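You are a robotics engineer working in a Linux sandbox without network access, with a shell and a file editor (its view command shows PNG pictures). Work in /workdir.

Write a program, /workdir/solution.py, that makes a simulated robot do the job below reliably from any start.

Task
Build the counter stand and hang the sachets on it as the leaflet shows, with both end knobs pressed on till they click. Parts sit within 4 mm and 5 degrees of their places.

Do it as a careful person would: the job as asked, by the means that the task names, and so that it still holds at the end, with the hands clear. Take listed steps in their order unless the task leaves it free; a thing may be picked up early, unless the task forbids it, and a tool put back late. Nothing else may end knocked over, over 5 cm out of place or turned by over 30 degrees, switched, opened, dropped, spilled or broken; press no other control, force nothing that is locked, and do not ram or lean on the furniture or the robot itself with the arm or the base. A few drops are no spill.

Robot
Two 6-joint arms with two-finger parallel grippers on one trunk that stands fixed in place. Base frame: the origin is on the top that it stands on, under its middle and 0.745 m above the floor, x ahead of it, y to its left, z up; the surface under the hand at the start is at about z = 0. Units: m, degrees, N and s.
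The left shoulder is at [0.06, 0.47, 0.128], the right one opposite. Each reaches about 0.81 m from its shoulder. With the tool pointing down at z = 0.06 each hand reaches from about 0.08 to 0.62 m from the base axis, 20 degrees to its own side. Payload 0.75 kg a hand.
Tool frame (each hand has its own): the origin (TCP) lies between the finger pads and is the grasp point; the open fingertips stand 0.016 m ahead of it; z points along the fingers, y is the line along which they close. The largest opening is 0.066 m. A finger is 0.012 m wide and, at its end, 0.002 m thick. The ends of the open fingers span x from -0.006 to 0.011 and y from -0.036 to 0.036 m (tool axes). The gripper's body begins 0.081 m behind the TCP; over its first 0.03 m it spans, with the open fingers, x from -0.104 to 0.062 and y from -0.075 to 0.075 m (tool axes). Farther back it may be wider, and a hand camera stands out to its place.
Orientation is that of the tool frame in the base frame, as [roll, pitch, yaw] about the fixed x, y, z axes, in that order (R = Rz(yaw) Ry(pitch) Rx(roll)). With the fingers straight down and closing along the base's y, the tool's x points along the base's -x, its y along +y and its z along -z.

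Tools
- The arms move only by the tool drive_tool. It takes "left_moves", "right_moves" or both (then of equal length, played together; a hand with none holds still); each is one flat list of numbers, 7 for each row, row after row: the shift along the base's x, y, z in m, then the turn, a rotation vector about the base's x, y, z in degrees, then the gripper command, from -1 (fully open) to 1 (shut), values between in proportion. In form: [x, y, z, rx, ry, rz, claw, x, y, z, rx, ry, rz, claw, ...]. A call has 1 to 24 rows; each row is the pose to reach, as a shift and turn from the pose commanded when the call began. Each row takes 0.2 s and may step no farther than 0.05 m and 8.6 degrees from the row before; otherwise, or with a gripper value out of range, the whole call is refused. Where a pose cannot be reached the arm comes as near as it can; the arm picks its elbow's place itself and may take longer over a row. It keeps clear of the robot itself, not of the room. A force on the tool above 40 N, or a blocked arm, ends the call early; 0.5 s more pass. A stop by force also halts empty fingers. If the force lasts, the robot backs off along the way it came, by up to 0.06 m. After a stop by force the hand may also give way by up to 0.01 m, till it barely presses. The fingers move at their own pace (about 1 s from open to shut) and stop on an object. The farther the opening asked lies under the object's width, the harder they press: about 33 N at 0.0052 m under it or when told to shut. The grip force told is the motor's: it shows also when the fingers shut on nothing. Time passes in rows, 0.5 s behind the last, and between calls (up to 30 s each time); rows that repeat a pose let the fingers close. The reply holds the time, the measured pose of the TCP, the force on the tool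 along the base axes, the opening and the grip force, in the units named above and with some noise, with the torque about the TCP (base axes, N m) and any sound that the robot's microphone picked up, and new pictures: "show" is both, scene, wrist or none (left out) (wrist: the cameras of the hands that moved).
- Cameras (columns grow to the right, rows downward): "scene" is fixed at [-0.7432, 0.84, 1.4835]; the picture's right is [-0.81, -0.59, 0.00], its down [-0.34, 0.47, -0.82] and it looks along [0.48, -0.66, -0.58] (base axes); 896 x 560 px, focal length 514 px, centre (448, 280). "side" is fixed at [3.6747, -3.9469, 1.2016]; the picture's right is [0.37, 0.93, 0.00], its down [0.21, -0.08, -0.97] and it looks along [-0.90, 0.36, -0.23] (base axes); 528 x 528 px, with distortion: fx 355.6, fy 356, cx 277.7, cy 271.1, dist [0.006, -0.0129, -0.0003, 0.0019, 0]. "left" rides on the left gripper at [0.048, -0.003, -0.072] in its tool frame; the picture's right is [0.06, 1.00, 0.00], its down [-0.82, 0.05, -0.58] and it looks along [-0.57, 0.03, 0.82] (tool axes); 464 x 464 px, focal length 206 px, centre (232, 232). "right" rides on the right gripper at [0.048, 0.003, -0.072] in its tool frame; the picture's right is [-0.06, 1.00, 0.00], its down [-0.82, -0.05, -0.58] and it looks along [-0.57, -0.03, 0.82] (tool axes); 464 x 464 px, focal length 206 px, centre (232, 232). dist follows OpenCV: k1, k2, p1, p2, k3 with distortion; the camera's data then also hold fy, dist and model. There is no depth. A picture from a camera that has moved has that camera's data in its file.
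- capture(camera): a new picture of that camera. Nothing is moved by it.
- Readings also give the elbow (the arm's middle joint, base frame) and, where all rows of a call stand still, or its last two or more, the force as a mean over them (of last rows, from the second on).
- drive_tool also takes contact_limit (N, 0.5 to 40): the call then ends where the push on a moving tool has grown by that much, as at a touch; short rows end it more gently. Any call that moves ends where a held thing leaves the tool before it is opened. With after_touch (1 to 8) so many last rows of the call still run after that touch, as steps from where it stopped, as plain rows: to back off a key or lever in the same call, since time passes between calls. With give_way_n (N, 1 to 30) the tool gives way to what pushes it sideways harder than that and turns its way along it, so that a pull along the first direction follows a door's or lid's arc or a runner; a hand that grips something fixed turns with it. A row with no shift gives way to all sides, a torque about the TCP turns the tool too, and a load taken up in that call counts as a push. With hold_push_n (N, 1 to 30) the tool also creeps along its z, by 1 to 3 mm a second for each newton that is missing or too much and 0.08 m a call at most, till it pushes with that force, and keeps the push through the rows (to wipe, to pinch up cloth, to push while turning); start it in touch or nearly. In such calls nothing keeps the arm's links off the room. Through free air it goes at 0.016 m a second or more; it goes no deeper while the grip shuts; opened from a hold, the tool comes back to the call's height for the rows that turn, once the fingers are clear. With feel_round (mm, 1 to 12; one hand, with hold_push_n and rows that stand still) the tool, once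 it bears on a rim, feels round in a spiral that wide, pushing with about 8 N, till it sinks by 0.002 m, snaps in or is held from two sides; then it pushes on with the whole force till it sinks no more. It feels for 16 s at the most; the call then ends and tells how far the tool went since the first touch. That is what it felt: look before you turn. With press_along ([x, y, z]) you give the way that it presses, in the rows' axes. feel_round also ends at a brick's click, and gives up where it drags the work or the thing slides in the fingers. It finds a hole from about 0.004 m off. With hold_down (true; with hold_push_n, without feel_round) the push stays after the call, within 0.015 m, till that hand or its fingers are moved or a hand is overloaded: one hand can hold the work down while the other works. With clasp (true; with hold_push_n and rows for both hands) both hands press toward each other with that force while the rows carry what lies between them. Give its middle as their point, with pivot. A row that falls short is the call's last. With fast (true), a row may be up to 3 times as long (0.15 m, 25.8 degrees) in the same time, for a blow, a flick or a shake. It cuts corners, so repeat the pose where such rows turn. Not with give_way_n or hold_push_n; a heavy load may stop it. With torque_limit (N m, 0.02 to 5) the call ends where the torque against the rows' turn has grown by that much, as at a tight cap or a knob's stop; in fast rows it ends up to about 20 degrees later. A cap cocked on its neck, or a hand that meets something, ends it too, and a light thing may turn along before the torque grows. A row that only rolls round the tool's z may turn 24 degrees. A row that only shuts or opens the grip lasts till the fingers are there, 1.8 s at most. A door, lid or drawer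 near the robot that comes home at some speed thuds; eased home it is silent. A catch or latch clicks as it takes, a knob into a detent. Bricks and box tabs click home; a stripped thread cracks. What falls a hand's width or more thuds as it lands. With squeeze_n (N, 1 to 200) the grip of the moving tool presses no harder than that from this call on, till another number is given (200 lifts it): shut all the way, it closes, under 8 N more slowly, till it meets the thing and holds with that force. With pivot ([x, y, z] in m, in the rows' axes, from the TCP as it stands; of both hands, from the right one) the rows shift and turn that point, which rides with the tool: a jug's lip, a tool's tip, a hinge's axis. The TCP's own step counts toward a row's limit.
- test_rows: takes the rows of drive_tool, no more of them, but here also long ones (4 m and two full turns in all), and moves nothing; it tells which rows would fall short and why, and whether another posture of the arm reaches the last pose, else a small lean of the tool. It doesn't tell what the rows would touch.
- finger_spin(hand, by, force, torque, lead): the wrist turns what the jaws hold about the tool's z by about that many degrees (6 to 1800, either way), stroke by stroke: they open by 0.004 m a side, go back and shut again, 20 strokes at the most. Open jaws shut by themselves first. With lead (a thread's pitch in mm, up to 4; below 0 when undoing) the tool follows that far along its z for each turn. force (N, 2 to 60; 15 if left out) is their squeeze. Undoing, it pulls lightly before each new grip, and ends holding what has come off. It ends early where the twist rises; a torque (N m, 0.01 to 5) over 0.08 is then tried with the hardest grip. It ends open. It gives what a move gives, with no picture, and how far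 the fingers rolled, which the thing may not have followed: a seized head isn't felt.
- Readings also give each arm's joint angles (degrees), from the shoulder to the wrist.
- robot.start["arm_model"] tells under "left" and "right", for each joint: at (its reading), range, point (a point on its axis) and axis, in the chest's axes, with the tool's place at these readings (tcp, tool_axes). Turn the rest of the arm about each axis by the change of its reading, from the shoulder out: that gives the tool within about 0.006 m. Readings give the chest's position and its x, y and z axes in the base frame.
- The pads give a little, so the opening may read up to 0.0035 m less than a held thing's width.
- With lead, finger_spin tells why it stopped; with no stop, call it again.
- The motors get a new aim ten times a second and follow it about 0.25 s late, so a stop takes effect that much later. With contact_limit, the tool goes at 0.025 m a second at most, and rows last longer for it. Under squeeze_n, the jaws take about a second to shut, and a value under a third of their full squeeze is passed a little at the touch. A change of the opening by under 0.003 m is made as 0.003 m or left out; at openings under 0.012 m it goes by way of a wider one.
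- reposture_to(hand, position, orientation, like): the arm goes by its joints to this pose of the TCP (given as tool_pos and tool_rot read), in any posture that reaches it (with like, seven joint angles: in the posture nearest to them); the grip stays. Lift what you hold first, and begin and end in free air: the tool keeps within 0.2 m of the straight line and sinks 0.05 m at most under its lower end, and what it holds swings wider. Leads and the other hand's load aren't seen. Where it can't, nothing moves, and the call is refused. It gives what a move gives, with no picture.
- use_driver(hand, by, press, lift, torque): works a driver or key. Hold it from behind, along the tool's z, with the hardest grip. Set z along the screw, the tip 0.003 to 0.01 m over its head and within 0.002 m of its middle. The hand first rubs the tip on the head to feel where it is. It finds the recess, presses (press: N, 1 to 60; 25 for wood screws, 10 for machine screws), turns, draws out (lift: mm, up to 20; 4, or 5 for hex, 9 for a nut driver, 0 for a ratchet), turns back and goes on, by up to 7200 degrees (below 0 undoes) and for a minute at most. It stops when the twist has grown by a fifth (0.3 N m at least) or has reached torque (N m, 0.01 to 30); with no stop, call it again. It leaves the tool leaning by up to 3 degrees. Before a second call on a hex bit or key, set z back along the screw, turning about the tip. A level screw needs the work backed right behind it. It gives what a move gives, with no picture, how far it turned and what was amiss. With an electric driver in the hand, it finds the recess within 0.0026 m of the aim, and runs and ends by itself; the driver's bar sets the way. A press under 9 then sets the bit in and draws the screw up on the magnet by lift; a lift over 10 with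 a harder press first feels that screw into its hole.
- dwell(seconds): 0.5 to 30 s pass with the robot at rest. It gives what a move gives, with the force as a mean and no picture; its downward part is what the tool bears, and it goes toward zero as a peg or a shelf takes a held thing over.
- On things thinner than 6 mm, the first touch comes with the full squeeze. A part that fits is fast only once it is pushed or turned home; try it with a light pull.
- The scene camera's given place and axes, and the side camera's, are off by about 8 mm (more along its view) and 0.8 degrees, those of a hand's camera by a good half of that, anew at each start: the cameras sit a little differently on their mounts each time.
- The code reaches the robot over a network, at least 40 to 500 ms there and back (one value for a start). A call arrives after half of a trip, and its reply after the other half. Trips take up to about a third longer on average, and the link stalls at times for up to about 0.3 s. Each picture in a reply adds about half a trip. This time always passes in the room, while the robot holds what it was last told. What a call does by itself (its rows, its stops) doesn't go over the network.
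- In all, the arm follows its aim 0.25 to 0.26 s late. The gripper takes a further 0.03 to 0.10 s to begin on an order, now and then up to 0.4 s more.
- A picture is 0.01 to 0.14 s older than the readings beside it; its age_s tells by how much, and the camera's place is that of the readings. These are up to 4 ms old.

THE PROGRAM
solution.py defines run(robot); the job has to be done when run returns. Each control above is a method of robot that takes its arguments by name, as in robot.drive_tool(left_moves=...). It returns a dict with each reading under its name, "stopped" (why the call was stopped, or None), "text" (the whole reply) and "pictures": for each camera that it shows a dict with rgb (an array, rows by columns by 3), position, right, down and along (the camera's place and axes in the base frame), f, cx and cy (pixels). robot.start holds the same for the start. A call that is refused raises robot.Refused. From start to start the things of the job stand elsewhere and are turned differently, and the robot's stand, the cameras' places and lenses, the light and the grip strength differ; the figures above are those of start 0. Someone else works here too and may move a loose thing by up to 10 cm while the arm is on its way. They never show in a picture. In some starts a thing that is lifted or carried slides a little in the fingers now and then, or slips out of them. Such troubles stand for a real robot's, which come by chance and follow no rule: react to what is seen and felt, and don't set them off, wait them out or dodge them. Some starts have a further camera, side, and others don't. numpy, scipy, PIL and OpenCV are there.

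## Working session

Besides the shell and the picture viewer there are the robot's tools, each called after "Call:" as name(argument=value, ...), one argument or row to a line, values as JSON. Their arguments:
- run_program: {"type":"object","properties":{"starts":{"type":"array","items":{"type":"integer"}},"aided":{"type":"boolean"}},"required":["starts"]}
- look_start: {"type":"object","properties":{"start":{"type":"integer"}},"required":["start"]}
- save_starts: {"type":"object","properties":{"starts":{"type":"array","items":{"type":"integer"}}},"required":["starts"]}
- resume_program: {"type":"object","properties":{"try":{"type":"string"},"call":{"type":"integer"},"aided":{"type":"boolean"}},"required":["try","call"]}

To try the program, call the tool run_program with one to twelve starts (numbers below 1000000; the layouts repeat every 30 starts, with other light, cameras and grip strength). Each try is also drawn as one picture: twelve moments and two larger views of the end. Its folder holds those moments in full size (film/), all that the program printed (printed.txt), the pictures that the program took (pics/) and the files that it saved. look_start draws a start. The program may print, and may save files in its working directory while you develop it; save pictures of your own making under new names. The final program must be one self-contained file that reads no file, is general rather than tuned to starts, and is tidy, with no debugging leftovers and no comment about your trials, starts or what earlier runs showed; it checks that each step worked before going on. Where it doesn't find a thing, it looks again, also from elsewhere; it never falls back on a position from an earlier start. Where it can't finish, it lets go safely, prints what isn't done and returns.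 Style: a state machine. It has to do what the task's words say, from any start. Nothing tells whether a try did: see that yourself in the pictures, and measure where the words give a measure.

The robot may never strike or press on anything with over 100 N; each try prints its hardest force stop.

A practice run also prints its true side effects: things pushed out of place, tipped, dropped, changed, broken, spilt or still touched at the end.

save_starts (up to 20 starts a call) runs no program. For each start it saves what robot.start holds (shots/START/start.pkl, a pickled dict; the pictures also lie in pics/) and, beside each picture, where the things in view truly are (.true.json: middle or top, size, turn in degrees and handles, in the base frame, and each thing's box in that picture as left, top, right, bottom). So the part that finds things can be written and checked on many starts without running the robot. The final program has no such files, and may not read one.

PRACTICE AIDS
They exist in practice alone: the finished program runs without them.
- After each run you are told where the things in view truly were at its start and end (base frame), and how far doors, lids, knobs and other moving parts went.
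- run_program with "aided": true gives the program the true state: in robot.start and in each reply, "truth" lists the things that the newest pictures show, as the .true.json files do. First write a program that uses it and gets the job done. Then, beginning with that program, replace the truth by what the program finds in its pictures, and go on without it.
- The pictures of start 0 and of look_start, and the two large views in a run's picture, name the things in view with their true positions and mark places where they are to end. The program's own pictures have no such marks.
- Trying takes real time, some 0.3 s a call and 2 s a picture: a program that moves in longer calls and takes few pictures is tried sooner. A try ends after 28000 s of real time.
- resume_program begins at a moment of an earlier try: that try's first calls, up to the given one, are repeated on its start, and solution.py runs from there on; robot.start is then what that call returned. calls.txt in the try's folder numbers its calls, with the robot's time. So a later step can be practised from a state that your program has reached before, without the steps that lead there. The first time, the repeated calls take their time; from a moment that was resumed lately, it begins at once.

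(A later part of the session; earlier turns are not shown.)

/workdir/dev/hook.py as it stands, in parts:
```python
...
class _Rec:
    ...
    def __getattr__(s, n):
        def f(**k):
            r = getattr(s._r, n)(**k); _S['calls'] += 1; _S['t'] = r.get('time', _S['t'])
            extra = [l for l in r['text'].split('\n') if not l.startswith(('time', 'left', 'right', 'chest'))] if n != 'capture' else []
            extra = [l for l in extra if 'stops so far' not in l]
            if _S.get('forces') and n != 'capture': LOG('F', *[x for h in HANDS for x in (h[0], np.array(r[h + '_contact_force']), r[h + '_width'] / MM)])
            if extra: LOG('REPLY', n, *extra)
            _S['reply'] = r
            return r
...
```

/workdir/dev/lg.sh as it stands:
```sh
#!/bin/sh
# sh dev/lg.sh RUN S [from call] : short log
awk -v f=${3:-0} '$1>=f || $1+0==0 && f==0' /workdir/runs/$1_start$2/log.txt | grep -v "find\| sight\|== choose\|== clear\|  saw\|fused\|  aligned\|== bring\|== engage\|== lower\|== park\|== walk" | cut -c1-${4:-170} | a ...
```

Call:
run_program(
  starts=[1,9,10,17,19,24],
)

```text
start 1: the program ran to its end; ended at 1187 s after 709 calls; force stops 0; side effects: none; picture: runs/023_start1/film.png
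truly, at the start (base frame, m): stand foot middle [0.32, -0.019, 0.016], turned 23.0 degrees; post middle [0.251, 0.177, 0.076], turned 127.0 degrees; post middle [0.287, -0.179, 0.076], turned 162.0 degrees; peg rail middle [0.421, 0.3, 0.015], turned -90.0 degrees; hazelnut sachet middle [0.331, 0.264, 0.053], turned -90.0 degrees; pistachio sachet middle [0.166, -0.205, 0.009], turned -31.0 degrees; chickpea sachet middle [0.299, 0.429, 0.053], turned 81.0 degrees; raisin sachet middle [0.331, -0.418, 0.053], turned -90.0 degrees; post middle [0.243, 0.241, 0.076], turned 175.0 degrees; post middle [0.285, -0.385, 0.076], turned 98.0 degrees; peg rail middle [0.405, -0.282, 0.015], turned -92.0 degrees; raisin sachet middle [0.331, 0.336, 0.053], turned -90.0 degrees; chickpea sachet middle [0.331, -0.346, 0.053], turned -90.0 degrees; pistachio sachet middle [0.235, -0.388, 0.053], turned -121.0 degrees; hazelnut sachet middle [0.299, 0.199, 0.053], turned -98.0 degrees; header sign middle [0.488, -0.31, 0.039], turned -90.0 degrees
truly, at the end (base frame, m): stand foot middle [0.248, -0.013, 0.016], turned -87.0 degrees; post middle [0.278, 0.103, 0.082], turned 128.0 degrees; post middle [0.289, -0.127, 0.082], turned 174.0 degrees; peg rail middle [0.26, -0.012, 0.126], turned -87.0 degrees; hazelnut sachet middle [0.248, 0.08, 0.09], turned -88.0 degrees; pistachio sachet middle [0.25, 0.018, 0.09], turned 92.0 degrees; chickpea sachet middle [0.25, 0.018, 0.207], turned 93.0 degrees; raisin sachet middle [0.254, -0.106, 0.09], turned -89.0 degrees; post middle [0.278, 0.103, 0.199], turned 157.0 degrees; post middle [0.289, -0.126, 0.199], turned 144.0 degrees; peg rail middle [0.26, -0.012, 0.243], turned -87.0 degrees; raisin sachet middle [0.247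, 0.08, 0.207], turned -85.0 degrees; chickpea sachet middle [0.252, -0.044, 0.09], turned -87.0 degrees; pistachio sachet middle [0.253, -0.044, 0.207], turned -87.0 degrees; hazelnut sachet middle [0.256, -0.106, 0.207], turned -88.0 degrees; header sign middle [0.284, -0.012, 0.279], turned -87.0 degrees
709 The stand is built.

start 9: the program ran to its end; ended at 1176 s after 847 calls; force stops 0; side effects: none; picture: runs/023_start9/film.png
truly, at the start (base frame, m): stand foot middle [0.361, -0.057, 0.016], turned 176.0 degrees; post middle [0.232, 0.12, 0.076], turned -65.0 degrees; post middle [0.204, -0.219, 0.076], turned 90.0 degrees; peg rail middle [0.371, 0.25, 0.015], turned -90.0 degrees; hazelnut sachet middle [0.281, 0.214, 0.053], turned -90.0 degrees; pistachio sachet middle [0.23, -0.29, 0.053], turned 17.0 degrees; chickpea sachet middle [0.281, 0.358, 0.053], turned -90.0 degrees; raisin sachet middle [0.321, -0.474, 0.053], turned -101.0 degrees; post middle [0.23, 0.199, 0.076], turned -50.0 degrees; post middle [0.218, -0.336, 0.076], turned -87.0 degrees; peg rail middle [0.378, -0.347, 0.015], turned -87.0 degrees; raisin sachet middle [0.281, 0.286, 0.053], turned -90.0 degrees; chickpea sachet middle [0.258, -0.402, 0.053], turned -87.0 degrees; pistachio sachet middle [0.283, -0.244, 0.053], turned -87.0 degrees; hazelnut sachet middle [0.229, 0.39, 0.053], turned -176.0 degrees; header sign middle [0.446, -0.343, 0.039], turned -87.0 degrees
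truly, at the end (base frame, m): stand foot middle [0.264, -0.03, 0.016], turned -92.0 degrees; post middle [0.303, 0.084, 0.082], turned -71.0 degrees; post middle [0.295, -0.146, 0.082], turned 71.0 degrees; peg rail middle [0.276, -0.031, 0.243], turned -92.0 degrees; hazelnut sachet middle [0.265, -0.124, 0.207], turned -92.0 degrees; pistachio sachet middle [0.266, -0.062, 0.207], turned 86.0 degrees; chickpea sachet middle [0.27, 0.0, 0.207], turned -90.0 degrees; raisin sachet middle [0.266, -0.123, 0.09], turned -95.0 degrees; post middle [0.303, 0.083, 0.199], turned -51.0 degrees; post middle [0.295, -0.146, 0.199], turned -74.0 degrees; peg rail middle [0.276, -0.03, 0.126], turned -92.0 degrees; raisin sachet middle [0.27, 0.062, 0.207], turned -91.0 degrees; chickpea sachet middle [0.266, -0.061, 0.09], turned -94.0 degrees; pistachio sachet middle [0.268, 0.001, 0.09], turned -93.0 degrees; hazelnut sachet middle [0.271, 0.063, 0.09], turned 89.0 degrees; header sign middle [0.299, -0.032, 0.279], turned -92.0 degrees
207 Trouble: the black post does not go on
369 Trouble: the move was stopped: stopped in row 15 (left hand): the held thing left the tool; the commanded pose is now the measured one
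847 The stand is built.

start 10: the program ran to its end; ended at 1069 s after 772 calls; force stops 1, the hardest at 40 N; side effects: cs rail1 is still touched; picture: runs/023_start10/film.png
truly, at the start (base frame, m): stand foot middle [0.336, 0.058, 0.016], turned 159.0 degrees; post middle [0.403, 0.616, 0.015], turned -7.0 degrees; post middle [0.148, -0.099, 0.015], turned 87.0 degrees; peg rail middle [0.453, 0.359, 0.015], turned -91.0 degrees; hazelnut sachet middle [0.366, 0.344, 0.053], turned 90.0 degrees; pistachio sachet middle [0.285, -0.123, 0.053], turned -102.0 degrees; chickpea sachet middle [0.291, 0.543, 0.053], turned 82.0 degrees; raisin sachet middle [0.24, -0.338, 0.053], turned 36.0 degrees; post middle [0.426, 0.533, 0.076], turned 68.0 degrees; post middle [0.261, -0.19, 0.076], turned -90.0 degrees; peg rail middle [0.42, -0.21, 0.015], turned -90.0 degrees; raisin sachet middle [0.37, 0.462, 0.053], turned -61.0 degrees; chickpea sachet middle [0.331, -0.246, 0.053], turned -90.0 degrees; pistachio sachet middle [0.253, -0.235, 0.053], turned -173.0 degrees; hazelnut sachet middle [0.331, 0.292, 0.053], turned -90.0 degrees; header sign middle [0.488, -0.21, 0.039], turned -90.0 degrees
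truly, at the end (base frame, m): stand foot middle [0.241, 0.125, 0.016], turned -83.0 degrees; post middle [0.262, 0.244, 0.082], turned 154.0 degrees; post middle [0.291, 0.016, 0.082], turned 112.0 degrees; peg rail middle [0.253, 0.127, 0.126], turned -83.0 degrees; hazelnut sachet middle [0.231, 0.218, 0.09], turned 89.0 degrees; pistachio sachet middle [0.241, 0.156, 0.09], turned -90.0 degrees; chickpea sachet middle [0.128, 0.612, 0.045], turned 46.0 degrees; raisin sachet middle [0.256, 0.033, 0.09], turned 85.0 degrees; post middle [0.261, 0.244, 0.199], turned 30.0 degrees; post middle [0.291, 0.016, 0.199], turned -80.0 degrees; peg rail middle [0.076, 0.088, 0.029], turned 89.0 degrees; raisin sachet middle [0.37, 0.466, 0.053], turned -63.0 degrees; chickpea sachet middle [0.248, 0.095, 0.09], turned -90.0 degrees; pistachio sachet middle [0.253, -0.236, 0.053], turned -173.0 degrees; hazelnut sachet middle [0.327, 0.297, 0.053], turned -92.0 degrees; header sign middle [0.1, -0.221, 0.007], turned -77.0 degrees
85 Trouble: the move was stopped: stopped in row 9 (left hand): the held thing left the tool; the commanded pose is now the measured one
441 Trouble: the move was stopped: stopped in row 5 (left hand): the arm was blocked; the commanded pose is now the measured one
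477 Trouble: a move of the left hand is out of reach
478 Trouble: a move of the left hand is out of reach
624 Trouble: the red rail does not go on
760 Trouble: the red rail does not go on
766 Trouble: the move was stopped: stopped in row 6 (left hand): the held thing left the tool; the commanded pose is now the measured one
771 Trouble: the move was stopped: stopped in row 9 (left hand): the force on the tool passed its limit at 40 N (the readings are from after the stop); the command
772 Not done: step 6, red rail; step 7, purple sachet; step 7, blue sachet; step 7, green sachet; step 7, orange sachet; step 8, yellow header; step 9, go

start 17: the program ran to its end; ended at 1285 s after 852 calls; force stops 0; side effects: none; picture: runs/023_start17/film.png
truly, at the start (base frame, m): stand foot middle [0.387, -0.002, 0.016], turned -93.0 degrees; post middle [0.261, 0.21, 0.076], turned -90.0 degrees; post middle [0.261, -0.22, 0.076], turned -90.0 degrees; peg rail middle [0.421, 0.3, 0.015], turned -90.0 degrees; hazelnut sachet middle [0.253, 0.163, 0.053], turned 168.0 degrees; pistachio sachet middle [0.331, -0.274, 0.053], turned -90.0 degrees; chickpea sachet middle [0.314, 0.38, 0.053], turned 27.0 degrees; raisin sachet middle [0.242, -0.266, 0.053], turned 22.0 degrees; post middle [0.261, 0.28, 0.076], turned -90.0 degrees; post middle [0.171, -0.112, 0.015], turned -131.0 degrees; peg rail middle [0.42, -0.31, 0.015], turned -90.0 degrees; raisin sachet middle [0.342, 0.309, 0.053], turned -39.0 degrees; chickpea sachet middle [0.271, -0.414, 0.053], turned 174.0 degrees; pistachio sachet middle [0.31, -0.178, 0.053], turned -114.0 degrees; hazelnut sachet middle [0.349, 0.233, 0.053], turned -122.0 degrees; header sign middle [0.488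, -0.31, 0.039], turned -90.0 degrees
truly, at the end (base frame, m): stand foot middle [0.263, -0.003, 0.016], turned -91.0 degrees; post middle [0.3, 0.111, 0.082], turned -103.0 degrees; post middle [0.296, -0.118, 0.082], turned -87.0 degrees; peg rail middle [0.275, -0.002, 0.126], turned -91.0 degrees; hazelnut sachet middle [0.265, -0.096, 0.207], turned 88.0 degrees; pistachio sachet middle [0.267, -0.034, 0.207], turned -91.0 degrees; chickpea sachet middle [0.265, 0.028, 0.207], turned -91.0 degrees; raisin sachet middle [0.266, -0.095, 0.09], turned 89.0 degrees; post middle [0.3, 0.111, 0.199], turned -101.0 degrees; post middle [0.296, -0.118, 0.199], turned -18.0 degrees; peg rail middle [0.274, -0.003, 0.243], turned -91.0 degrees; raisin sachet middle [0.268, 0.09, 0.207], turned -91.0 degrees; chickpea sachet middle [0.265, -0.033, 0.09], turned -94.0 degrees; pistachio sachet middle [0.266, 0.029, 0.09], turned -93.0 degrees; hazelnut sachet middle [0.268, 0.091, 0.09], turned -93.0 degrees; header sign middle [0.297, -0.004, 0.279], turned 89.0 degrees
407 Trouble: the chrome post does not sit in its place
711 Trouble: the knob does not click
745 Trouble: the knob does not click
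796 Trouble: the gold knob is not where it was
852 The stand is built.

start 19: the program ran to its end; ended at 1342 s after 901 calls; force stops 0; side effects: none; picture: runs/023_start19/film.png
truly, at the start (base frame, m): stand foot middle [0.353, -0.055, 0.016], turned -4.0 degrees; post middle [0.288, 0.2, 0.076], turned -84.0 degrees; post middle [0.149, -0.179, 0.015], turned -89.0 degrees; peg rail middle [0.421, 0.348, 0.015], turned 89.0 degrees; hazelnut sachet middle [0.21, 0.214, 0.049], turned 4.0 degrees; pistachio sachet middle [0.331, -0.274, 0.053], turned -90.0 degrees; chickpea sachet middle [0.311, 0.297, 0.053], turned -166.0 degrees; raisin sachet middle [0.275, -0.236, 0.053], turned 76.0 degrees; post middle [0.148, 0.271, 0.015], turned -86.0 degrees; post middle [0.242, -0.306, 0.076], turned 50.0 degrees; peg rail middle [0.42, -0.31, 0.015], turned -90.0 degrees; raisin sachet middle [0.33, 0.36, 0.053], turned 2.0 degrees; chickpea sachet middle [0.297, -0.379, 0.053], turned 76.0 degrees; pistachio sachet middle [0.331, -0.202, 0.053], turned -90.0 degrees; hazelnut sachet middle [0.258, 0.096, 0.009], turned -19.0 degrees; header sign middle [0.488, -0.31, 0.039], turned -90.0 degrees
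truly, at the end (base frame, m): stand foot middle [0.249, -0.017, 0.016], turned -92.0 degrees; post middle [0.288, 0.096, 0.082], turned -91.0 degrees; post middle [0.281, -0.133, 0.082], turned 106.0 degrees; peg rail middle [0.261, -0.018, 0.126], turned -92.0 degrees; hazelnut sachet middle [0.257, 0.075, 0.09], turned -92.0 degrees; pistachio sachet middle [0.248, -0.049, 0.207], turned -92.0 degrees; chickpea sachet middle [0.254, 0.013, 0.207], turned 88.0 degrees; raisin sachet middle [0.249, -0.111, 0.09], turned 87.0 degrees; post middle [0.288, 0.096, 0.199], turned 18.0 degrees; post middle [0.281, -0.133, 0.199], turned 66.0 degrees; peg rail middle [0.261, -0.018, 0.243], turned -92.0 degrees; raisin sachet middle [0.255, 0.075, 0.207], turned -91.0 degrees; chickpea sachet middle [0.251, -0.049, 0.09], turned 87.0 degrees; pistachio sachet middle [0.253, 0.013, 0.09], turned -92.0 degrees; hazelnut sachet middle [0.249, -0.111, 0.207], turned 88.0 degrees; header sign middle [0.284, -0.019, 0.279], turned -92.0 degrees
392 Trouble: the chrome post does not sit in its place
784 Trouble: the knob does not click
850 Trouble: the knob does not click
901 The stand is built.

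start 24: the program ran to its end; ended at 514 s after 328 calls; force stops 0; side effects: none; picture: runs/023_start24/film.png
truly, at the start (base frame, m): stand foot middle [0.417, -0.163, 0.016], turned -171.0 degrees; post middle [0.279, 0.084, 0.076], turned -73.0 degrees; post middle [0.16, -0.32, 0.015], turned 92.0 degrees; peg rail middle [0.415, 0.214, 0.015], turned -90.0 degrees; hazelnut sachet middle [0.326, 0.178, 0.053], turned -90.0 degrees; pistachio sachet middle [0.303, -0.378, 0.053], turned 82.0 degrees; chickpea sachet middle [0.318, 0.287, 0.053], turned -111.0 degrees; raisin sachet middle [0.331, -0.518, 0.053], turned -90.0 degrees; post middle [0.148, 0.153, 0.015], turned -88.0 degrees; post middle [0.256, -0.525, 0.076], turned 78.0 degrees; peg rail middle [0.42, -0.41, 0.015], turned -90.0 degrees; raisin sachet middle [0.248, 0.35, 0.053], turned -130.0 degrees; chickpea sachet middle [0.357, -0.339, 0.053], turned 85.0 degrees; pistachio sachet middle [0.244, -0.42, 0.053], turned 109.0 degrees; hazelnut sachet middle [0.326, 0.106, 0.053], turned -90.0 degrees; header sign middle [0.488, -0.41, 0.039], turned -90.0 degrees
truly, at the end (base frame, m): stand foot middle [0.256, -0.111, 0.016], turned -89.0 degrees; post middle [0.288, 0.005, 0.082], turned -75.0 degrees; post middle [0.294, -0.225, 0.082], turned -120.0 degrees; peg rail middle [0.268, -0.11, 0.126], turned -89.0 degrees; hazelnut sachet middle [0.257, -0.017, 0.09], turned -87.0 degrees; pistachio sachet middle [0.26, -0.079, 0.09], turned 97.0 degrees; chickpea sachet middle [0.318, 0.287, 0.053], turned -111.0 degrees; raisin sachet middle [0.263, -0.203, 0.09], turned 93.0 degrees; post middle [0.148, 0.153, 0.015], turned -88.0 degrees; post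 middle [0.256, -0.525, 0.076], turned 78.0 degrees; peg rail middle [0.42, -0.41, 0.015], turned -90.0 degrees; raisin sachet middle [0.247, 0.35, 0.053], turned -130.0 degrees; chickpea sachet middle [0.262, -0.141, 0.09], turned 91.0 degrees; pistachio sachet middle [0.244, -0.42, 0.053], turned 109.0 degrees; hazelnut sachet middle [0.325, 0.106, 0.053], turned -90.0 degrees; header sign middle [0.488, -0.41, 0.039], turned -90.0 degrees
328 The green sachet is not in its place any more.
CRASH ^^^^^^^^^^^^^^^^^^^^^^^^^^^^^^^^^^^^^^^^^
  File "solution.py", line 2548, in <lambda>
    near = sorted(row, key=lambda place: norm(place.thing.middle - SHOULDER[hand]))[:2]
                                              ^^^^^^^^^^^^^^^^^^
AttributeError: 'NoneType' object has no attribute 'middle'
```

View /workdir/runs/023_start1/film.png

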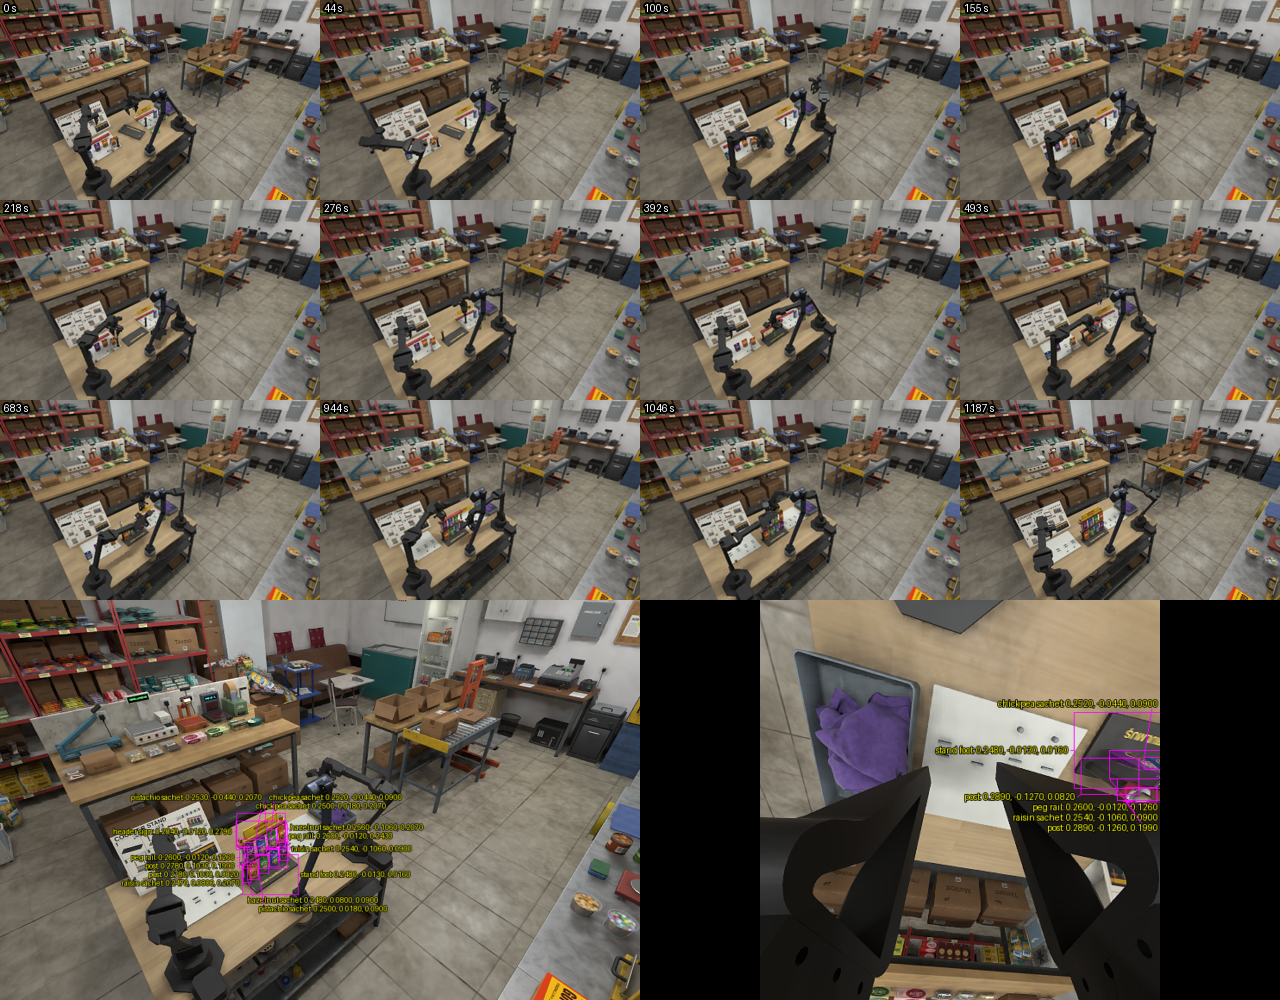

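```bash
cd /workdir; ls runs/023_start1 runs/023_start1/film; sh dev/lg.sh 023 17 690 | cut -c1-420; tail -1 runs/023_start*/log.txt
```

```text
runs/023_start1:
c
calls.txt
err.txt
film
film.png
log.txt
pics
printed.txt
s
solution.py

runs/023_start1/film:
00_0s.png
01_44s.png
02_100s.png
03_155s.png
04_218s.png
05_276s.png
06_392s.png
07_493s.png
08_683s.png
09_944s.png
10_1046s.png
11_1187s.png

690 1032 REPLY drive_tool head pan, tilt: [0.0, 54.9]
691 1037 REPLY drive_tool head pan, tilt: [0.0, 54.9]
696 1039 REPLY drive_tool head pan, tilt: [0.0, 54.9] p [-0.5 -0.4 -0.8] 0.59;
699 1041 REPLY drive_tool head pan, tilt: [0.0, 54.9] 701 entry [-0.3 -0.7 0.6] 0.55;
702 1043 REPLY drive_tool head pan, tilt: [0.0, 54.9] 704 home [-0.2 -0.6 4.3] 0.75;
704 1043 == press
705 1046 REPLY drive_tool head pan, tilt: [0.0, 54.9]
705 1046 push 10 [0.7 0.9 0.1]
706 1048 REPLY drive_tool head pan, tilt: [0.0, 54.9]
706 1048 push 16 [0.5 0.8 0.2]
707 1050 REPLY drive_tool head pan, tilt: [0.0, 54.9]
707 1050 push 21 [0.9 0.8 0.1]
708 1052 REPLY drive_tool head pan, tilt: [0.0, 54.9]
708 1052 push 25 [0.3 0.4 -2.2]
709 1054 REPLY drive_tool head pan, tilt: [0.0, 54.9]
709 1054 push 29 [0.7 -0.0 -1.9]
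710 1057 REPLY drive_tool head pan, tilt: [0.0, 54.9]
710 1057 push 33 [-0.0 0.6 -3.0]
711 1059 REPLY drive_tool head pan, tilt: [0.0, 54.9]
711 1059 push 37 [0.2 0.7 -2.8]
711 1059 PRINT Trouble: the knob does not click
711 1059 == recover
712 1062 REPLY drive_tool head pan, tilt: [0.0, 54.9]
714 1065 REPLY drive_tool head pan, tilt: [0.0, 54.9]
715 1074 REPLY drive_tool head pan, tilt: [0.0, 54.9]
716 1079 REPLY drive_tool head pan, tilt: [0.0, 54.9]
721 1081 REPLY drive_tool head pan, tilt: [0.0, 54.9] p [-1.3 -0.7 -0.4] 0.01;
724 1083 REPLY drive_tool head pan, tilt: [0.0, 54.9] p [-1.2 -0.8 -0.3] 0.06;
727 1084 REPLY drive_tool head pan, tilt: [0.0, 54.9] p [-1.1 -0.7 0.0] 0.10;
730 1086 REPLY drive_tool head pan, tilt: [0.0, 54.9] p [-1.1 -0.6 0.3] 0.12;
733 1088 REPLY drive_tool head pan, tilt: [0.0, 54.9] 735 entry [-0.2 -1.8 1.3] 0.11;
736 1090 REPLY drive_tool head pan, tilt: [0.0, 54.9] 738 home [-0.3 -0.7 1.8] 0.36;
738 1090 == press
739 1092 REPLY drive_tool head pan, tilt: [0.0, 54.9]
739 1092 push 10 [0.7 0.6 0.0]
740 1095 REPLY drive_tool head pan, tilt: [0.0, 54.9]
740 1095 push 16 [0.5 0.5 0.1]
741 1097 REPLY drive_tool head pan, tilt: [0.0, 54.9]
741 1097 push 21 [-0.6 0.8 -0.1]
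742 1099 REPLY drive_tool head pan, tilt: [0.0, 54.9]
742 1099 push 25 [1.0 -0.3 -0.0]
743 1101 REPLY drive_tool head pan, tilt: [0.0, 54.9]
743 1101 push 29 [-0.2 0.3 -0.1]
744 1103 REPLY drive_tool head pan, tilt: [0.0, 54.9]
744 1103 push 33 [0.1 0.5 -0.2]
745 1106 REPLY drive_tool head pan, tilt: [0.0, 54.9]
745 1106 push 37 [-0.3 0.8 -0.1]
745 1106 PRINT Trouble: the knob does not click
745 1106 == recover
746 1108 REPLY drive_tool head pan, tilt: [0.0, 54.9]
748 1113 REPLY drive_tool head pan, tilt: [0.0, 54.9]
749 1116 REPLY drive_tool head pan, tilt: [0.0, 54.9]
751 1119 REPLY drive_tool head pan, tilt: [0.0, 54.9]
752 1121 REPLY drive_tool head pan, tilt: [0.0, 54.9]
752 1121 parked at [379.8 96.4 1.7]
753 1122 REPLY drive_tool head pan, tilt: [0.0, 54.9]
754 1125 REPLY drive_tool head pan, tilt: [0.0, 54.9]
755 1125 == pick left gold knob step 9, gold knob lean 30 cost 0.58
756 1129 REPLY drive_tool head pan, tilt: [0.0, 54.9]
757 1133 REPLY drive_tool head pan, tilt: [0.0, 54.9]
759 1135 REPLY drive_tool head pan, tilt: [0.0, 54.9]
761 1137 REPLY drive_tool head pan, tilt: [0.0, 54.9]
762 1138 REPLY drive_tool head pan, tilt: [0.0, 54.9]
763 1140 REPLY drive_tool head pan, tilt: [0.0, 54.9] 763 grip 18.60 20.00 [1.0 -0.3 0.6];
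764 1142 REPLY drive_tool head pan, tilt: [0.0, 54.9]
766 1146 REPLY drive_tool head pan, tilt: [0.0, 54.9]
767 1149 REPLY drive_tool head pan, tilt: [0.0, 54.9]
768 1155 REPLY drive_tool head pan, tilt: [0.0, 54.9]
769 1160 REPLY drive_tool head pan, tilt: [0.0, 54.9]
774 1162 REPLY drive_tool head pan, tilt: [0.0, 54.9] p [0.9 -1.6 -1.9] 0.11;
777 1164 REPLY drive_tool head pan, tilt: [0.0, 54.9] p [0.2 -0.4 0.6] 0.28;
780 1166 REPLY drive_tool head pan, tilt: [0.0, 54.9] 782 entry [0.0 -0.4 3.5] 0.50;
783 1168 REPLY drive_tool head pan, tilt: [0.0, 54.9] 785 home [0.6 -2.2 2.9] 0.97;
785 1168 == press
786 1171 REPLY drive_tool head pan, tilt: [0.0, 54.9]
786 1171 push 10 [0.1 0.9 -0.0]
787 1173 REPLY drive_tool head pan, tilt: [0.0, 54.9]
787 1173 push 16 [0.0 0.8 0.2]
788 1175 REPLY drive_tool head pan, tilt: [0.0, 54.9]
788 1175 push 21 [0.2 0.7 0.3]
789 1177 REPLY drive_tool head pan, tilt: [0.0, 54.9] heard: snap
789 1177 push 25 [-1.7 2.0 -2.5]
789 1177 == release
790 1179 REPLY drive_tool head pan, tilt: [0.0, 54.9]
791 1181 REPLY drive_tool head pan, tilt: [0.0, 54.9] 793 left [-0.3 -0.5 3.7] 1.11;
793 1181 == pick right gold knob step 9, gold knob lean 15 cost 0.11
794 1185 REPLY drive_tool head pan, tilt: [0.0, 54.9]
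795 1188 REPLY drive_tool head pan, tilt: [0.0, 54.9]
796 1188 PRINT Trouble: the gold knob is not where it was
796 1188 == recover
796 1188 == search
797 1193 REPLY drive_tool head pan, tilt: [0.0, 54.9]
799 1198 REPLY drive_tool head pan, tilt: [0.0, 54.9]
801 1202 REPLY drive_tool head pan, tilt: [0.0, 54.9]
802 1204 REPLY drive_tool head pan, tilt: [0.0, 54.9]
804 1210 REPLY drive_tool head pan, tilt: [0.0, 54.9]
805 1210 == pick right gold knob step 9, gold knob lean 15 cost 0.15
806 1216 REPLY drive_tool head pan, tilt: [0.0, 54.9]
807 1220 REPLY drive_tool head pan, tilt: [0.0, 54.9]
809 1222 REPLY drive_tool head pan, tilt: [0.0, 54.9]
811 1224 REPLY drive_tool head pan, tilt: [0.0, 54.9]
812 1226 REPLY drive_tool head pan, tilt: [0.0, 54.9]
813 1227 REPLY drive_tool head pan, tilt: [0.0, 54.9] 813 grip 19.20 20.00 [0.3 -0.1 0.9];
814 1229 REPLY drive_tool head pan, tilt: [0.0, 54.9]
816 1233 REPLY drive_tool head pan, tilt: [0.0, 54.9]
817 1236 REPLY drive_tool head pan, tilt: [0.0, 54.9]
818 1240 REPLY drive_tool head pan, tilt: [0.0, 54.9]
819 1243 REPLY drive_tool head pan, tilt: [0.0, 54.9]
824 1246 REPLY drive_tool head pan, tilt: [0.0, 54.9] p [0.2 1.1 -0.3] 0.28;
827 1247 REPLY drive_tool head pan, tilt: [0.0, 54.9] p [0.6 0.3 0.3] 0.46;
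830 1249 REPLY drive_tool head pan, tilt: [0.0, 54.9] 832 entry [0.6 0.1 0.7] 0.38;
833 1251 REPLY drive_tool head pan, tilt: [0.0, 54.9] 835 home [0.4 0.5 4.5] 1.09;
835 1251 == press
836 1254 REPLY drive_tool head pan, tilt: [0.0, 54.9]
836 1254 push 10 [-0.2 -0.0 -0.0]
837 1256 REPLY drive_tool head pan, tilt: [0.0, 54.9]
837 1256 push 16 [-0.2 -0.4 -0.1]
838 1258 REPLY drive_tool head pan, tilt: [0.0, 54.9]
838 1258 push 21 [-0.0 -0.4 -0.1]
839 1260 REPLY drive_tool head pan, tilt: [0.0, 54.9]
839 1260 push 25 [-0.4 -0.8 -1.1]
840 1262 REPLY drive_tool head pan, tilt: [0.0, 54.9] heard: snap
840 1262 push 29 [0.3 -0.6 -2.6]
840 1262 == release
841 1264 REPLY drive_tool head pan, tilt: [0.0, 54.9]
842 1266 REPLY drive_tool head pan, tilt: [0.0, 54.9] 844 left [0.4 0.4 5.0] 1.26;
844 1266 == inspect
845 1271 REPLY drive_tool head pan, tilt: [0.0, 54.9]
847 1271 inspect step 7, purple sachet True [-0.3 -0.2 1.7] 0.66
847 1271 inspect step 7, blue sachet True [2.4 -0.8 2.1] 1.22
848 1275 REPLY drive_tool head pan, tilt: [0.0, 54.9]
850 1275 inspect step 7, orange sachet True [0.3 0.8 2.2] 1.64
850 1275 inspect step 7, green sachet True [-1.1 -0.0 0.4] 1.30
850 1275 == finish
851 1281 REPLY drive_tool head pan, tilt: [0.0, 54.9]
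852 1285 REPLY drive_tool head pan, tilt: [0.0, 54.9]
852 1285 PRINT The stand is built.
852 1285 END real 2263.72 cpu 114.29tail: option used in invalid context -- 1
```

```bash
cd /workdir && sed -i "s/extra = \[l for l in extra if 'stops so far' not in l\]/extra = [l for l in extra if 'stops so far' not in l and 'head pan' not in l]/" dev/hook.py && for s in 1 9 10 17 19 24; do sed -i '/REPLY [a-z_]* head pan, tilt: \[[^]]*\]$/d' runs/023_start$s/log.txt; done; cat dev/sh.py; sh dev/lg.sh 023 10 | cut -c1-330
```

```text
# python dev/sh.py RUN CALL... [-z half-size] [-n no overlay]: overlay shots -> v/a.png
exec(open('/workdir/dev/u.py').read())
class _U(pickle.Unpickler):
    def persistent_load(s,p):
        if p[0]=='shape': return globals()[p[1].upper()]
        return globals()[p[1]] if p[0]=='cls' else None
def rundir(r):
    if '_start' not in r: r=r.replace('_','_start')
    return glob.glob('/workdir/runs/*'+r)[-1]
def shot(r,c): return _U(open(f'{rundir(r)}/s/{c}.pkl','rb')).load()
def ckpt(r,c): return _U(open(f'{rundir(r)}/c/{c}.pkl','rb')).load()
def crop(v,things,around,size,px=380,others=None):
    c,z=v.project(np.array(around)); r=min(size*v.f/max(z,.03),232) if size else 232
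    c=np.clip(c,r,463-r); s=px/(2*r); M=np.array([[s,0,px/2-s*c[0]],[0,s,px/2-s*c[1]]])
    im=cv2.warpAffine(np.uint8(255*np.clip(v.rgb*v.gain/255,0,1)**.75),M,(px,px),flags=cv2.INTER_CUBIC)
    for t in things:
        o=outline(t,t.T,v,in_front(v,t,t.T,things if others is None else others),400)
        if o is None: continue
        for p in v.project(o[0])[0]@M[:,:2].T+M[:,2]: cv2.circle(im,tuple(np.int32(np.round(p*8))),5,(0,255,255),-1,cv2.LINE_AA,3)
    return im
if __name__=='__main__' and sys.argv[0].endswith('sh.py'):
    A=sys.argv[1:]; size=None; plain='-n' in A; A=[a for a in A if a!='-n']
    if '-z' in A: i=A.index('-z'); size=float(A[i+1]); del A[i:i+2]
    ims=[];lab=[]
    for a in A:
        if '_' in a: r=a; continue
        D=shot(r,a)
        for v in D['views']: ims.append(crop(v,[] if plain else [t for t in solids(D['things']) if not t.lost],D['target'],size)); lab.append(a+v.hand[0])
    tile(ims,min(4,len(ims)),labels=lab)

0 0 == survey 24 grip 9.60 9.00 [-0.3 0.4 -0.2];
29 98 foot [349.0 -28.0] 95.17 planned [332.9 -31.6] 95.75 36 grip 9.60 9.00 [0.1 0.3 0.5];
43 134 foot [263.8 132.6] -178.98 planned [256.3 120.6] -180.00
43 134 == pick right black post step 2, black post lean 60 cost 0.39 50 grip 16.60 17.40 [-0.9 -0.2 0.1]; p [0.1 0.5 -1.0] 0.28; 66 entry [0.2 0.2 -0.4] 0.26; 69 home [0.2 0.2 0.8] 0.22;
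69 175 == release 73 left [0.2 0.1 0.7] 0.19;
73 179 == pick left black post step 2, black post lean 45 cost 0.33 82 grip 16.60 17.40 [-0.1 -0.1 0.9];
85 211 REPLY drive_tool heard: thud stopped in row 9 (left hand): the held thing left the tool; the commanded pose is now the measured one
85 211 PRINT Trouble: the move was stopped: stopped in row 9 (left hand): the held thing left the tool; the commanded pose is now the measured one
85 211 == recover
86 213 == search
97 237 == pick left blue sachet [128.0 616.0] lean 0 cost 0.05 105 grip 1.50 3.00 [-0.5 0.6 0.7];
111 271 parked at [128.3 616.3 -1.9]
114 274 == pick left black post step 2, black post lean 60 cost 0.36 120 grip 16.60 17.40 [-0.3 -0.5 -0.1]; p [-0.6 0.9 0.9] 0.44; p [-0.4 -0.1 1.0] 0.05; 139 entry [0.4 1.0 0.1] 0.55; 142 home [0.3 0.9 0.6] 0.18;
142 311 == release 146 left [0.2 1.1 0.5] 0.26;
146 315 == pick left red rail step 3, red rail lean 0 cost 0.08 155 grip 29.60 30.00 [1.1 0.0 0.4]; p [1.2 -0.1 -1.0 1.3 -0.1 -1.3] 0.08; p [0.9 0.8 -1.0 1.0 0.8 -0.6] 0.25; p [-0.7 0.8 -0.4 -0.9 0.8 -1.1] 0.18; p [-0.5 0.0 -1.9 -0.0 0.0 -2.7] 0.23; 178 entry [1.2 -0.7 0.1 2.0 -0.7 -0.7] 0.46; 181 entry [-0.0 -0.2 0.8 0.8 -0.2 -
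184 367 == release 188 left [0.3 0.8 1.2 1.6 0.8 1.3] 0.80;
188 371 == pick left green sachet step 4, green sachet lean 24 cost 1.68 195 grip 1.90 3.00 [0.0 -0.5 1.1]; p [1.3 0.1 -0.8] 0.16; 210 entry [1.4 -1.1 -0.7] 0.73; 213 home [0.9 1.2 0.9] 0.16;
213 405 == release 217 left [-1.1 0.2 -0.1] 1.68;
217 409 == pick right blue sachet step 4, blue sachet lean 12 cost 1.53 224 grip 1.50 3.00 [0.6 0.1 -0.0]; p [2.0 -1.1 -0.7] 0.32; 241 entry [2.4 -1.4 -0.0] 0.18; 244 home [1.4 -0.7 -3.3] 0.68; 247 home [-0.9 0.1 0.3] 0.63;
247 456 == release 251 left [-0.0 0.6 1.2] 0.84;
251 461 == pick right purple sachet step 4, purple sachet lean 0 cost 1.27 258 grip 1.90 3.00 [0.5 0.0 0.3]; p [-1.0 -1.4 1.0] 0.65; p [-0.1 0.7 0.3] 0.16; 276 entry [-0.2 -2.1 -0.6] 0.68; 279 home [3.7 0.5 -0.6] 0.26; 282 home [0.7 -1.2 1.8] 0.43;
282 496 == release 286 left [0.2 -0.4 1.8] 0.40;
286 500 == pick left orange sachet step 4, orange sachet lean 0 cost 1.21 295 grip 1.50 3.00 [0.9 -0.5 0.1]; p [-0.2 1.2 0.2] 0.62; 310 entry [1.8 -0.2 -0.3] 0.31; 313 home [0.6 -0.2 -0.9] 0.16;
313 543 == release 317 left [0.6 -0.3 0.8] 1.55;
317 547 == inspect
320 551 inspect step 4, orange sachet True [0.4 0.0 1.1] 2.05
320 551 inspect step 4, green sachet True [-1.7 1.5 0.7] 3.39
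323 556 inspect step 4, purple sachet True [0.7 -0.2 1.5] 0.99
323 556 inspect step 4, blue sachet True [0.6 -0.1 1.3] 1.64
323 556 == pick right chrome post step 5, chrome post lean 28 cost 0.36 332 grip 8.90 9.00 [-0.1 -0.2 -0.6]; p [-0.4 0.1 -1.6] 0.20; 347 entry [0.4 0.8 -2.3] 0.27; 350 entry [0.6 1.0 0.3] 0.28; 353 home [0.4 1.4 1.1] 0.17;
353 593 == release 357 left [0.2 0.5 2.3] 0.26;
357 596 == pick left chrome post step 5, chrome post lean 0 cost 0.03 363 grip 8.90 9.00 [0.0 0.5 0.8]; p [1.0 -1.2 0.9] 0.16; p [0.0 -0.6 -1.7] 0.26; 380 entry [-0.7 1.1 1.7] 0.04; 383 entry [-0.0 0.9 -0.3] 0.26; 386 home [0.5 0.6 2.3] 0.38;
386 630 == release 390 left [-0.2 1.4 2.4] 0.40;
390 634 == pick right yellow header [172.0 -208.0] lean 0 cost 0.45 399 grip 3.00 3.00 [-0.1 0.9 -0.7];
405 665 parked at [172.9 -206.6 -0.9]
408 670 == pick right red rail [84.5 132.0] lean 15 cost 2.72 416 grip 29.60 30.00 [-0.0 -0.2 0.5];
425 715 parked at [82.0 132.7 2.5]
428 719 == pick left red rail step 6, red rail lean 15 cost 0.37 437 grip 29.60 30.00 [-0.3 -0.9 0.3];
441 748 REPLY drive_tool stopped in row 5 (left hand): the arm was blocked; the commanded pose is now the measured one
441 748 PRINT Trouble: the move was stopped: stopped in row 5 (left hand): the arm was blocked; the commanded pose is now the measured one
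441 748 == recover
442 749 REPLY drive_tool heard: thud
442 749 == search
453 772 == pick left red rail step 6, red rail lean 0 cost 0.43 463 grip 31.40 30.00 [0.3 -0.6 0.1];
477 810 PRINT Trouble: a move of the left hand is out of reach
477 810 == recover
478 810 PRINT Trouble: a move of the left hand is out of reach
478 810 == recover
484 827 parked at [104.4 116.5 3.6]
487 831 == pick left red rail step 6, red rail lean 15 cost 0.42 493 grip 29.60 30.00 [0.3 0.4 -0.8]; p [1.1 0.3 -1.7 -0.0 0.3 -1.6] 0.22; p [0.6 1.1 -0.8 1.0 1.1 -1.0] 0.04; p [0.8 -0.2 -0.8 1.0 -0.2 -1.5] 0.18; 514 entry [0.2 0.0 1.6 -0.1 0.0 0.2] 0.38; 517 entry [-1.5 -0.3 2.8 -0.9 -0.3 3.6] 0.31; p [0.4 0.3 -0.4 0.8 0.2 -2.4
624 946 PRINT Trouble: the red rail does not go on
624 946 == recover p [1.4 0.8 0.1 1.1 0.8 0.3] 0.12; p [1.4 1.4 0.4 1.5 1.4 -0.3] 0.20; p [1.0 0.6 1.1 -0.1 0.6 1.2] 0.09; p [0.6 -0.2 -4.7 1.6 -0.2 -2.1] 0.66; 649 entry [0.4 -0.1 3.9 -0.0 -0.1 -0.2] 1.03; p [1.8 0.3 0.9 1.8 0.3 0.7] 0.32; p [0.9 0.3 0.6 1.2 0.3 0.3] 0.35; p [1.4 1.2 0.4 1.1 1.2 1.7] 0.35; p [0.3 0.4 -0.5 -0.5 
760 1039 PRINT Trouble: the red rail does not go on
760 1039 == recover
766 1054 REPLY drive_tool stopped in row 6 (left hand): the held thing left the tool; the commanded pose is now the measured one
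766 1054 PRINT Trouble: the move was stopped: stopped in row 6 (left hand): the held thing left the tool; the commanded pose is now the measured one
766 1054 == finish
771 1064 REPLY drive_tool stopped in row 9 (left hand): the force on the tool passed its limit at 40 N (the readings are from after the stop); the commanded pose is now t
771 1064 PRINT Trouble: the move was stopped: stopped in row 9 (left hand): the force on the tool passed its limit at 40 N (the readings are from after the stop); the com
772 1069 PRINT Not done: step 6, red rail; step 7, purple sachet; step 7, blue sachet; step 7, green sachet; step 7, orange sachet; step 8, yellow header; step 9, gold kn
772 1069 END real 1784.98 cpu 125.49
```

```bash
cd /workdir && sh dev/lg.sh 023 10 487 2000 | head -4 | cut -c1-2500; ls runs/023_start10/s | sort -n | tr '\n' ' ' | cut -c380-1000; python dev/sh.py 023_10 427 439 514 517 
```

```text
487 831 == pick left red rail step 6, red rail lean 15 cost 0.42 493 grip 29.60 30.00 [0.3 0.4 -0.8]; p [1.1 0.3 -1.7 -0.0 0.3 -1.6] 0.22; p [0.6 1.1 -0.8 1.0 1.1 -1.0] 0.04; p [0.8 -0.2 -0.8 1.0 -0.2 -1.5] 0.18; 514 entry [0.2 0.0 1.6 -0.1 0.0 0.2] 0.38; 517 entry [-1.5 -0.3 2.8 -0.9 -0.3 3.6] 0.31; p [0.4 0.3 -0.4 0.8 0.2 -2.4] 0.50; 526 entry [0.1 0.9 3.8 0.0 0.9 1.2] 0.67; p [0.4 0.6 -0.0 -1.1 0.6 0.1] 0.18; p [0.1 -0.4 -0.6 -0.1 -0.5 -1.4] 0.24; 538 entry [1.4 -2.3 5.1 1.4 -2.4 2.5] 0.78; p [0.1 0.7 -0.5 -0.3 0.7 -0.4] 0.18; 547 entry [1.5 1.3 4.4 0.4 1.3 2.1] 0.58; p [1.3 0.8 0.2 0.4 0.8 -0.8] 0.25; p [1.2 1.2 0.6 -0.2 1.2 0.2] 0.17; 559 entry [-0.5 -1.1 4.4 -1.1 -1.1 1.5] 0.75; p [0.3 1.0 -0.9 -0.1 1.0 0.9] 0.48; p [0.7 0.7 -0.2 0.9 0.7 -1.2] 0.30; 571 entry [2.7 -1.9 4.1 2.3 -1.9 3.1] 0.26; p [-0.0 0.6 -0.9 0.0 0.6 -1.1] 0.11; 580 entry [-1.2 2.6 3.7 0.2 2.6 2.5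] 0.48; p [0.2 0.8 -0.1 -1.4 0.8 0.2] 0.09; p [1.4 1.3 0.9 0.0 1.2 -0.3] 0.31; 592 entry [0.1 -1.7 3.7 0.9 -1.7 4.5] 0.60; p [1.7 0.3 -0.0 1.7 0.3 0.6] 0.20; p [-0.4 -0.3 -0.0 0.0 -0.3 -0.3] 0.20; 604 entry [4.1 1.9 4.9 3.7 1.9 2.8] 0.63; p [1.0 0.1 0.4 0.1 0.1 -0.4] 0.34; p [0.8 0.3 0.2 0.9 0.3 0.8] 0.17; 616 entry [-2.4 3.1 0.5 -2.5 3.1 0.0] 0.12; 621 entry [-1.4 1.5 13.2 -1.1 0.9 -3.1] 4.11;
624 946 PRINT Trouble: the red rail does not go on
624 946 == recover p [1.4 0.8 0.1 1.1 0.8 0.3] 0.12; p [1.4 1.4 0.4 1.5 1.4 -0.3] 0.20; p [1.0 0.6 1.1 -0.1 0.6 1.2] 0.09; p [0.6 -0.2 -4.7 1.6 -0.2 -2.1] 0.66; 649 entry [0.4 -0.1 3.9 -0.0 -0.1 -0.2] 1.03; p [1.8 0.3 0.9 1.8 0.3 0.7] 0.32; p [0.9 0.3 0.6 1.2 0.3 0.3] 0.35; p [1.4 1.2 0.4 1.1 1.2 1.7] 0.35; p [0.3 0.4 -0.5 -0.5 0.4 -1.4] 0.25; 667 entry [-0.2 1.2 5.7 -0.8 1.1 9.2] 0.95; p [0.5 0.4 0.7 -0.3 0.4 -0.2] 0.25; 676 entry [0.5 0.2 6.1 0.3 0.2 8.8] 0.82; p [0.9 0.7 0.8 0.4 0.7 1.1] 0.09; p [1.1 0.7 0.3 0.9 0.7 0.4] 0.05; 688 entry [1.2 2.4 6.3 -0.4 2.3 10.2] 1.09; p [1.3 1.5 1.3 1.4 1.5 1.4] 0.04; p [0.9 1.7 0.1 2.1 1.7 -0.3] 0.21; 700 entry [-1.0 1.5 6.8 -1.4 1.5 11.2] 1.48; p [0.3 0.8 -0.6 -0.0 0.8 -1.7] 0.27; 709 entry [1.8 -0.0 6.1 1.0 -0.1 10.1] 1.35; p [0.9 0.4 1.3 2.2 0.4 0.2] 0.31; p [-0.3 0.4 -0.6 -0.3 0.4 -0.7] 0.07; 721 entry [0.3 2.4 6.0 0.4 2.3 11.9] 1.81; p [1.1 1.4 -2.2 1.8 1.4 -1.2] 0.28; p [1.3 1.4 -0.2 -0.6 1.4 -0.2] 0.02; 733 entry [-0.3 0.5 6.7 -0.4 0.5 10.0] 0.81; p [0.7 1.6 1.1 1.5 1.6 1.6] 0.16; p [1.4 1.2 0.0 1.0 1.2 0.5] 0.19; 745 entry [3.6 2.0 7.0 3.8 1.9 9.2] 0.61; p [1.8 0.6 0.0 1.0 0.6 1.2] 0.32; p [1.3 -0.1 1.3 2.3 -0.1 0.4] 0.27; 757 entry [-2.6 4.0 7.2 -4.7 3.9 11.0] 1.03;
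l 202.pkl 204.pkl 207.pkl 210.pkl 213.pkl 217.pkl 220.pkl 222.pkl 226.pkl 233.pkl 235.pkl 238.pkl 241.pkl 244.pkl 247.pkl 251.pkl 254.pkl 256.pkl 260.pkl 265.pkl 267.pkl 270.pkl 273.pkl 276.pkl 279.pkl 282.pkl 286.pkl 291.pkl 293.pkl 297.pkl 302.pkl 304.pkl 307.pkl 310.pkl 313.pkl 317.pkl 319.pkl 320.pkl 322.pkl 323.pkl 326.pkl 328.pkl 334.pkl 339.pkl 341.pkl 344.pkl 347.pkl 350.pkl 353.pkl 357.pkl 359.pkl 361.pkl 365.pkl 369.pkl 371.pkl 374.pkl 377.pkl 380.pkl 383.pkl 386.pkl 390.pkl 394.pkl 396.pkl 401.pkl 403.pkl 408.pkl 411.pkl 413.pkl 418.pkl 423.pkl 428.pkl 432.pkl 434.pkl 439.pkl 453.pkl 456.pkl 458.pkl 465Traceback (most recent call last):
  File "/workdir/dev/sh.py", line 27, in <module>
    D=shot(r,a)
  File "/workdir/dev/sh.py", line 10, in shot
    def shot(r,c): return _U(open(f'{rundir(r)}/s/{c}.pkl','rb')).load()
                             ~~~~^^^^^^^^^^^^^^^^^^^^^^^^^^^^^^^
FileNotFoundError: [Errno 2] No such file or directory: '/workdir/runs/023_start10/s/427.pkl'
```

View /workdir/runs/023_start10/film.png

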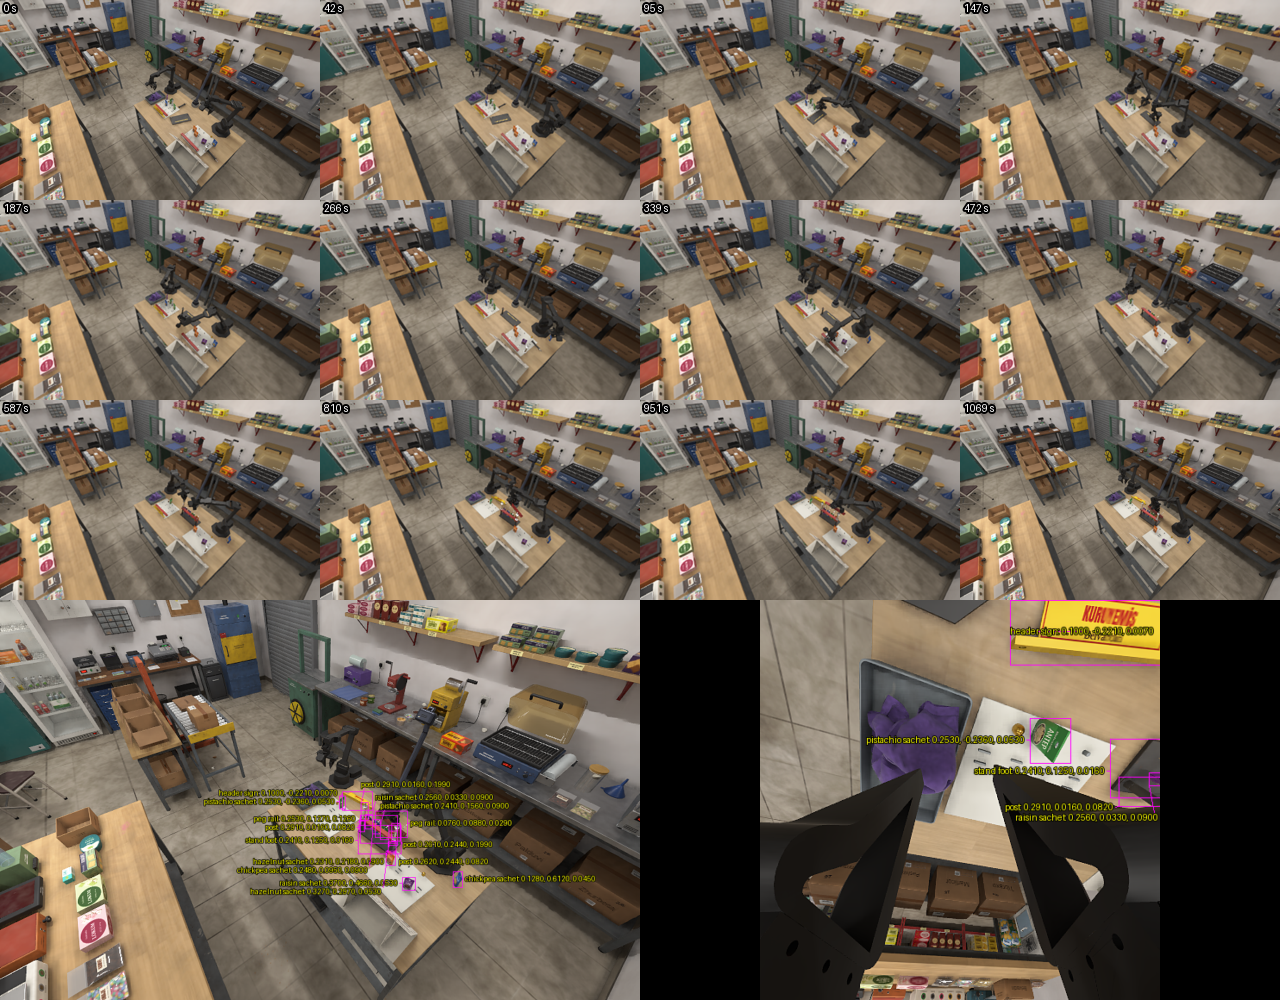

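```bash
cd /workdir && python dev/sh.py 023_10 408 428 439 453 514 517 526 621 && cp v/a.png v/b.png && python dev/sh.py 023_10 517 526 616 621 667 -z 0.04
```

```text
(no output)
```

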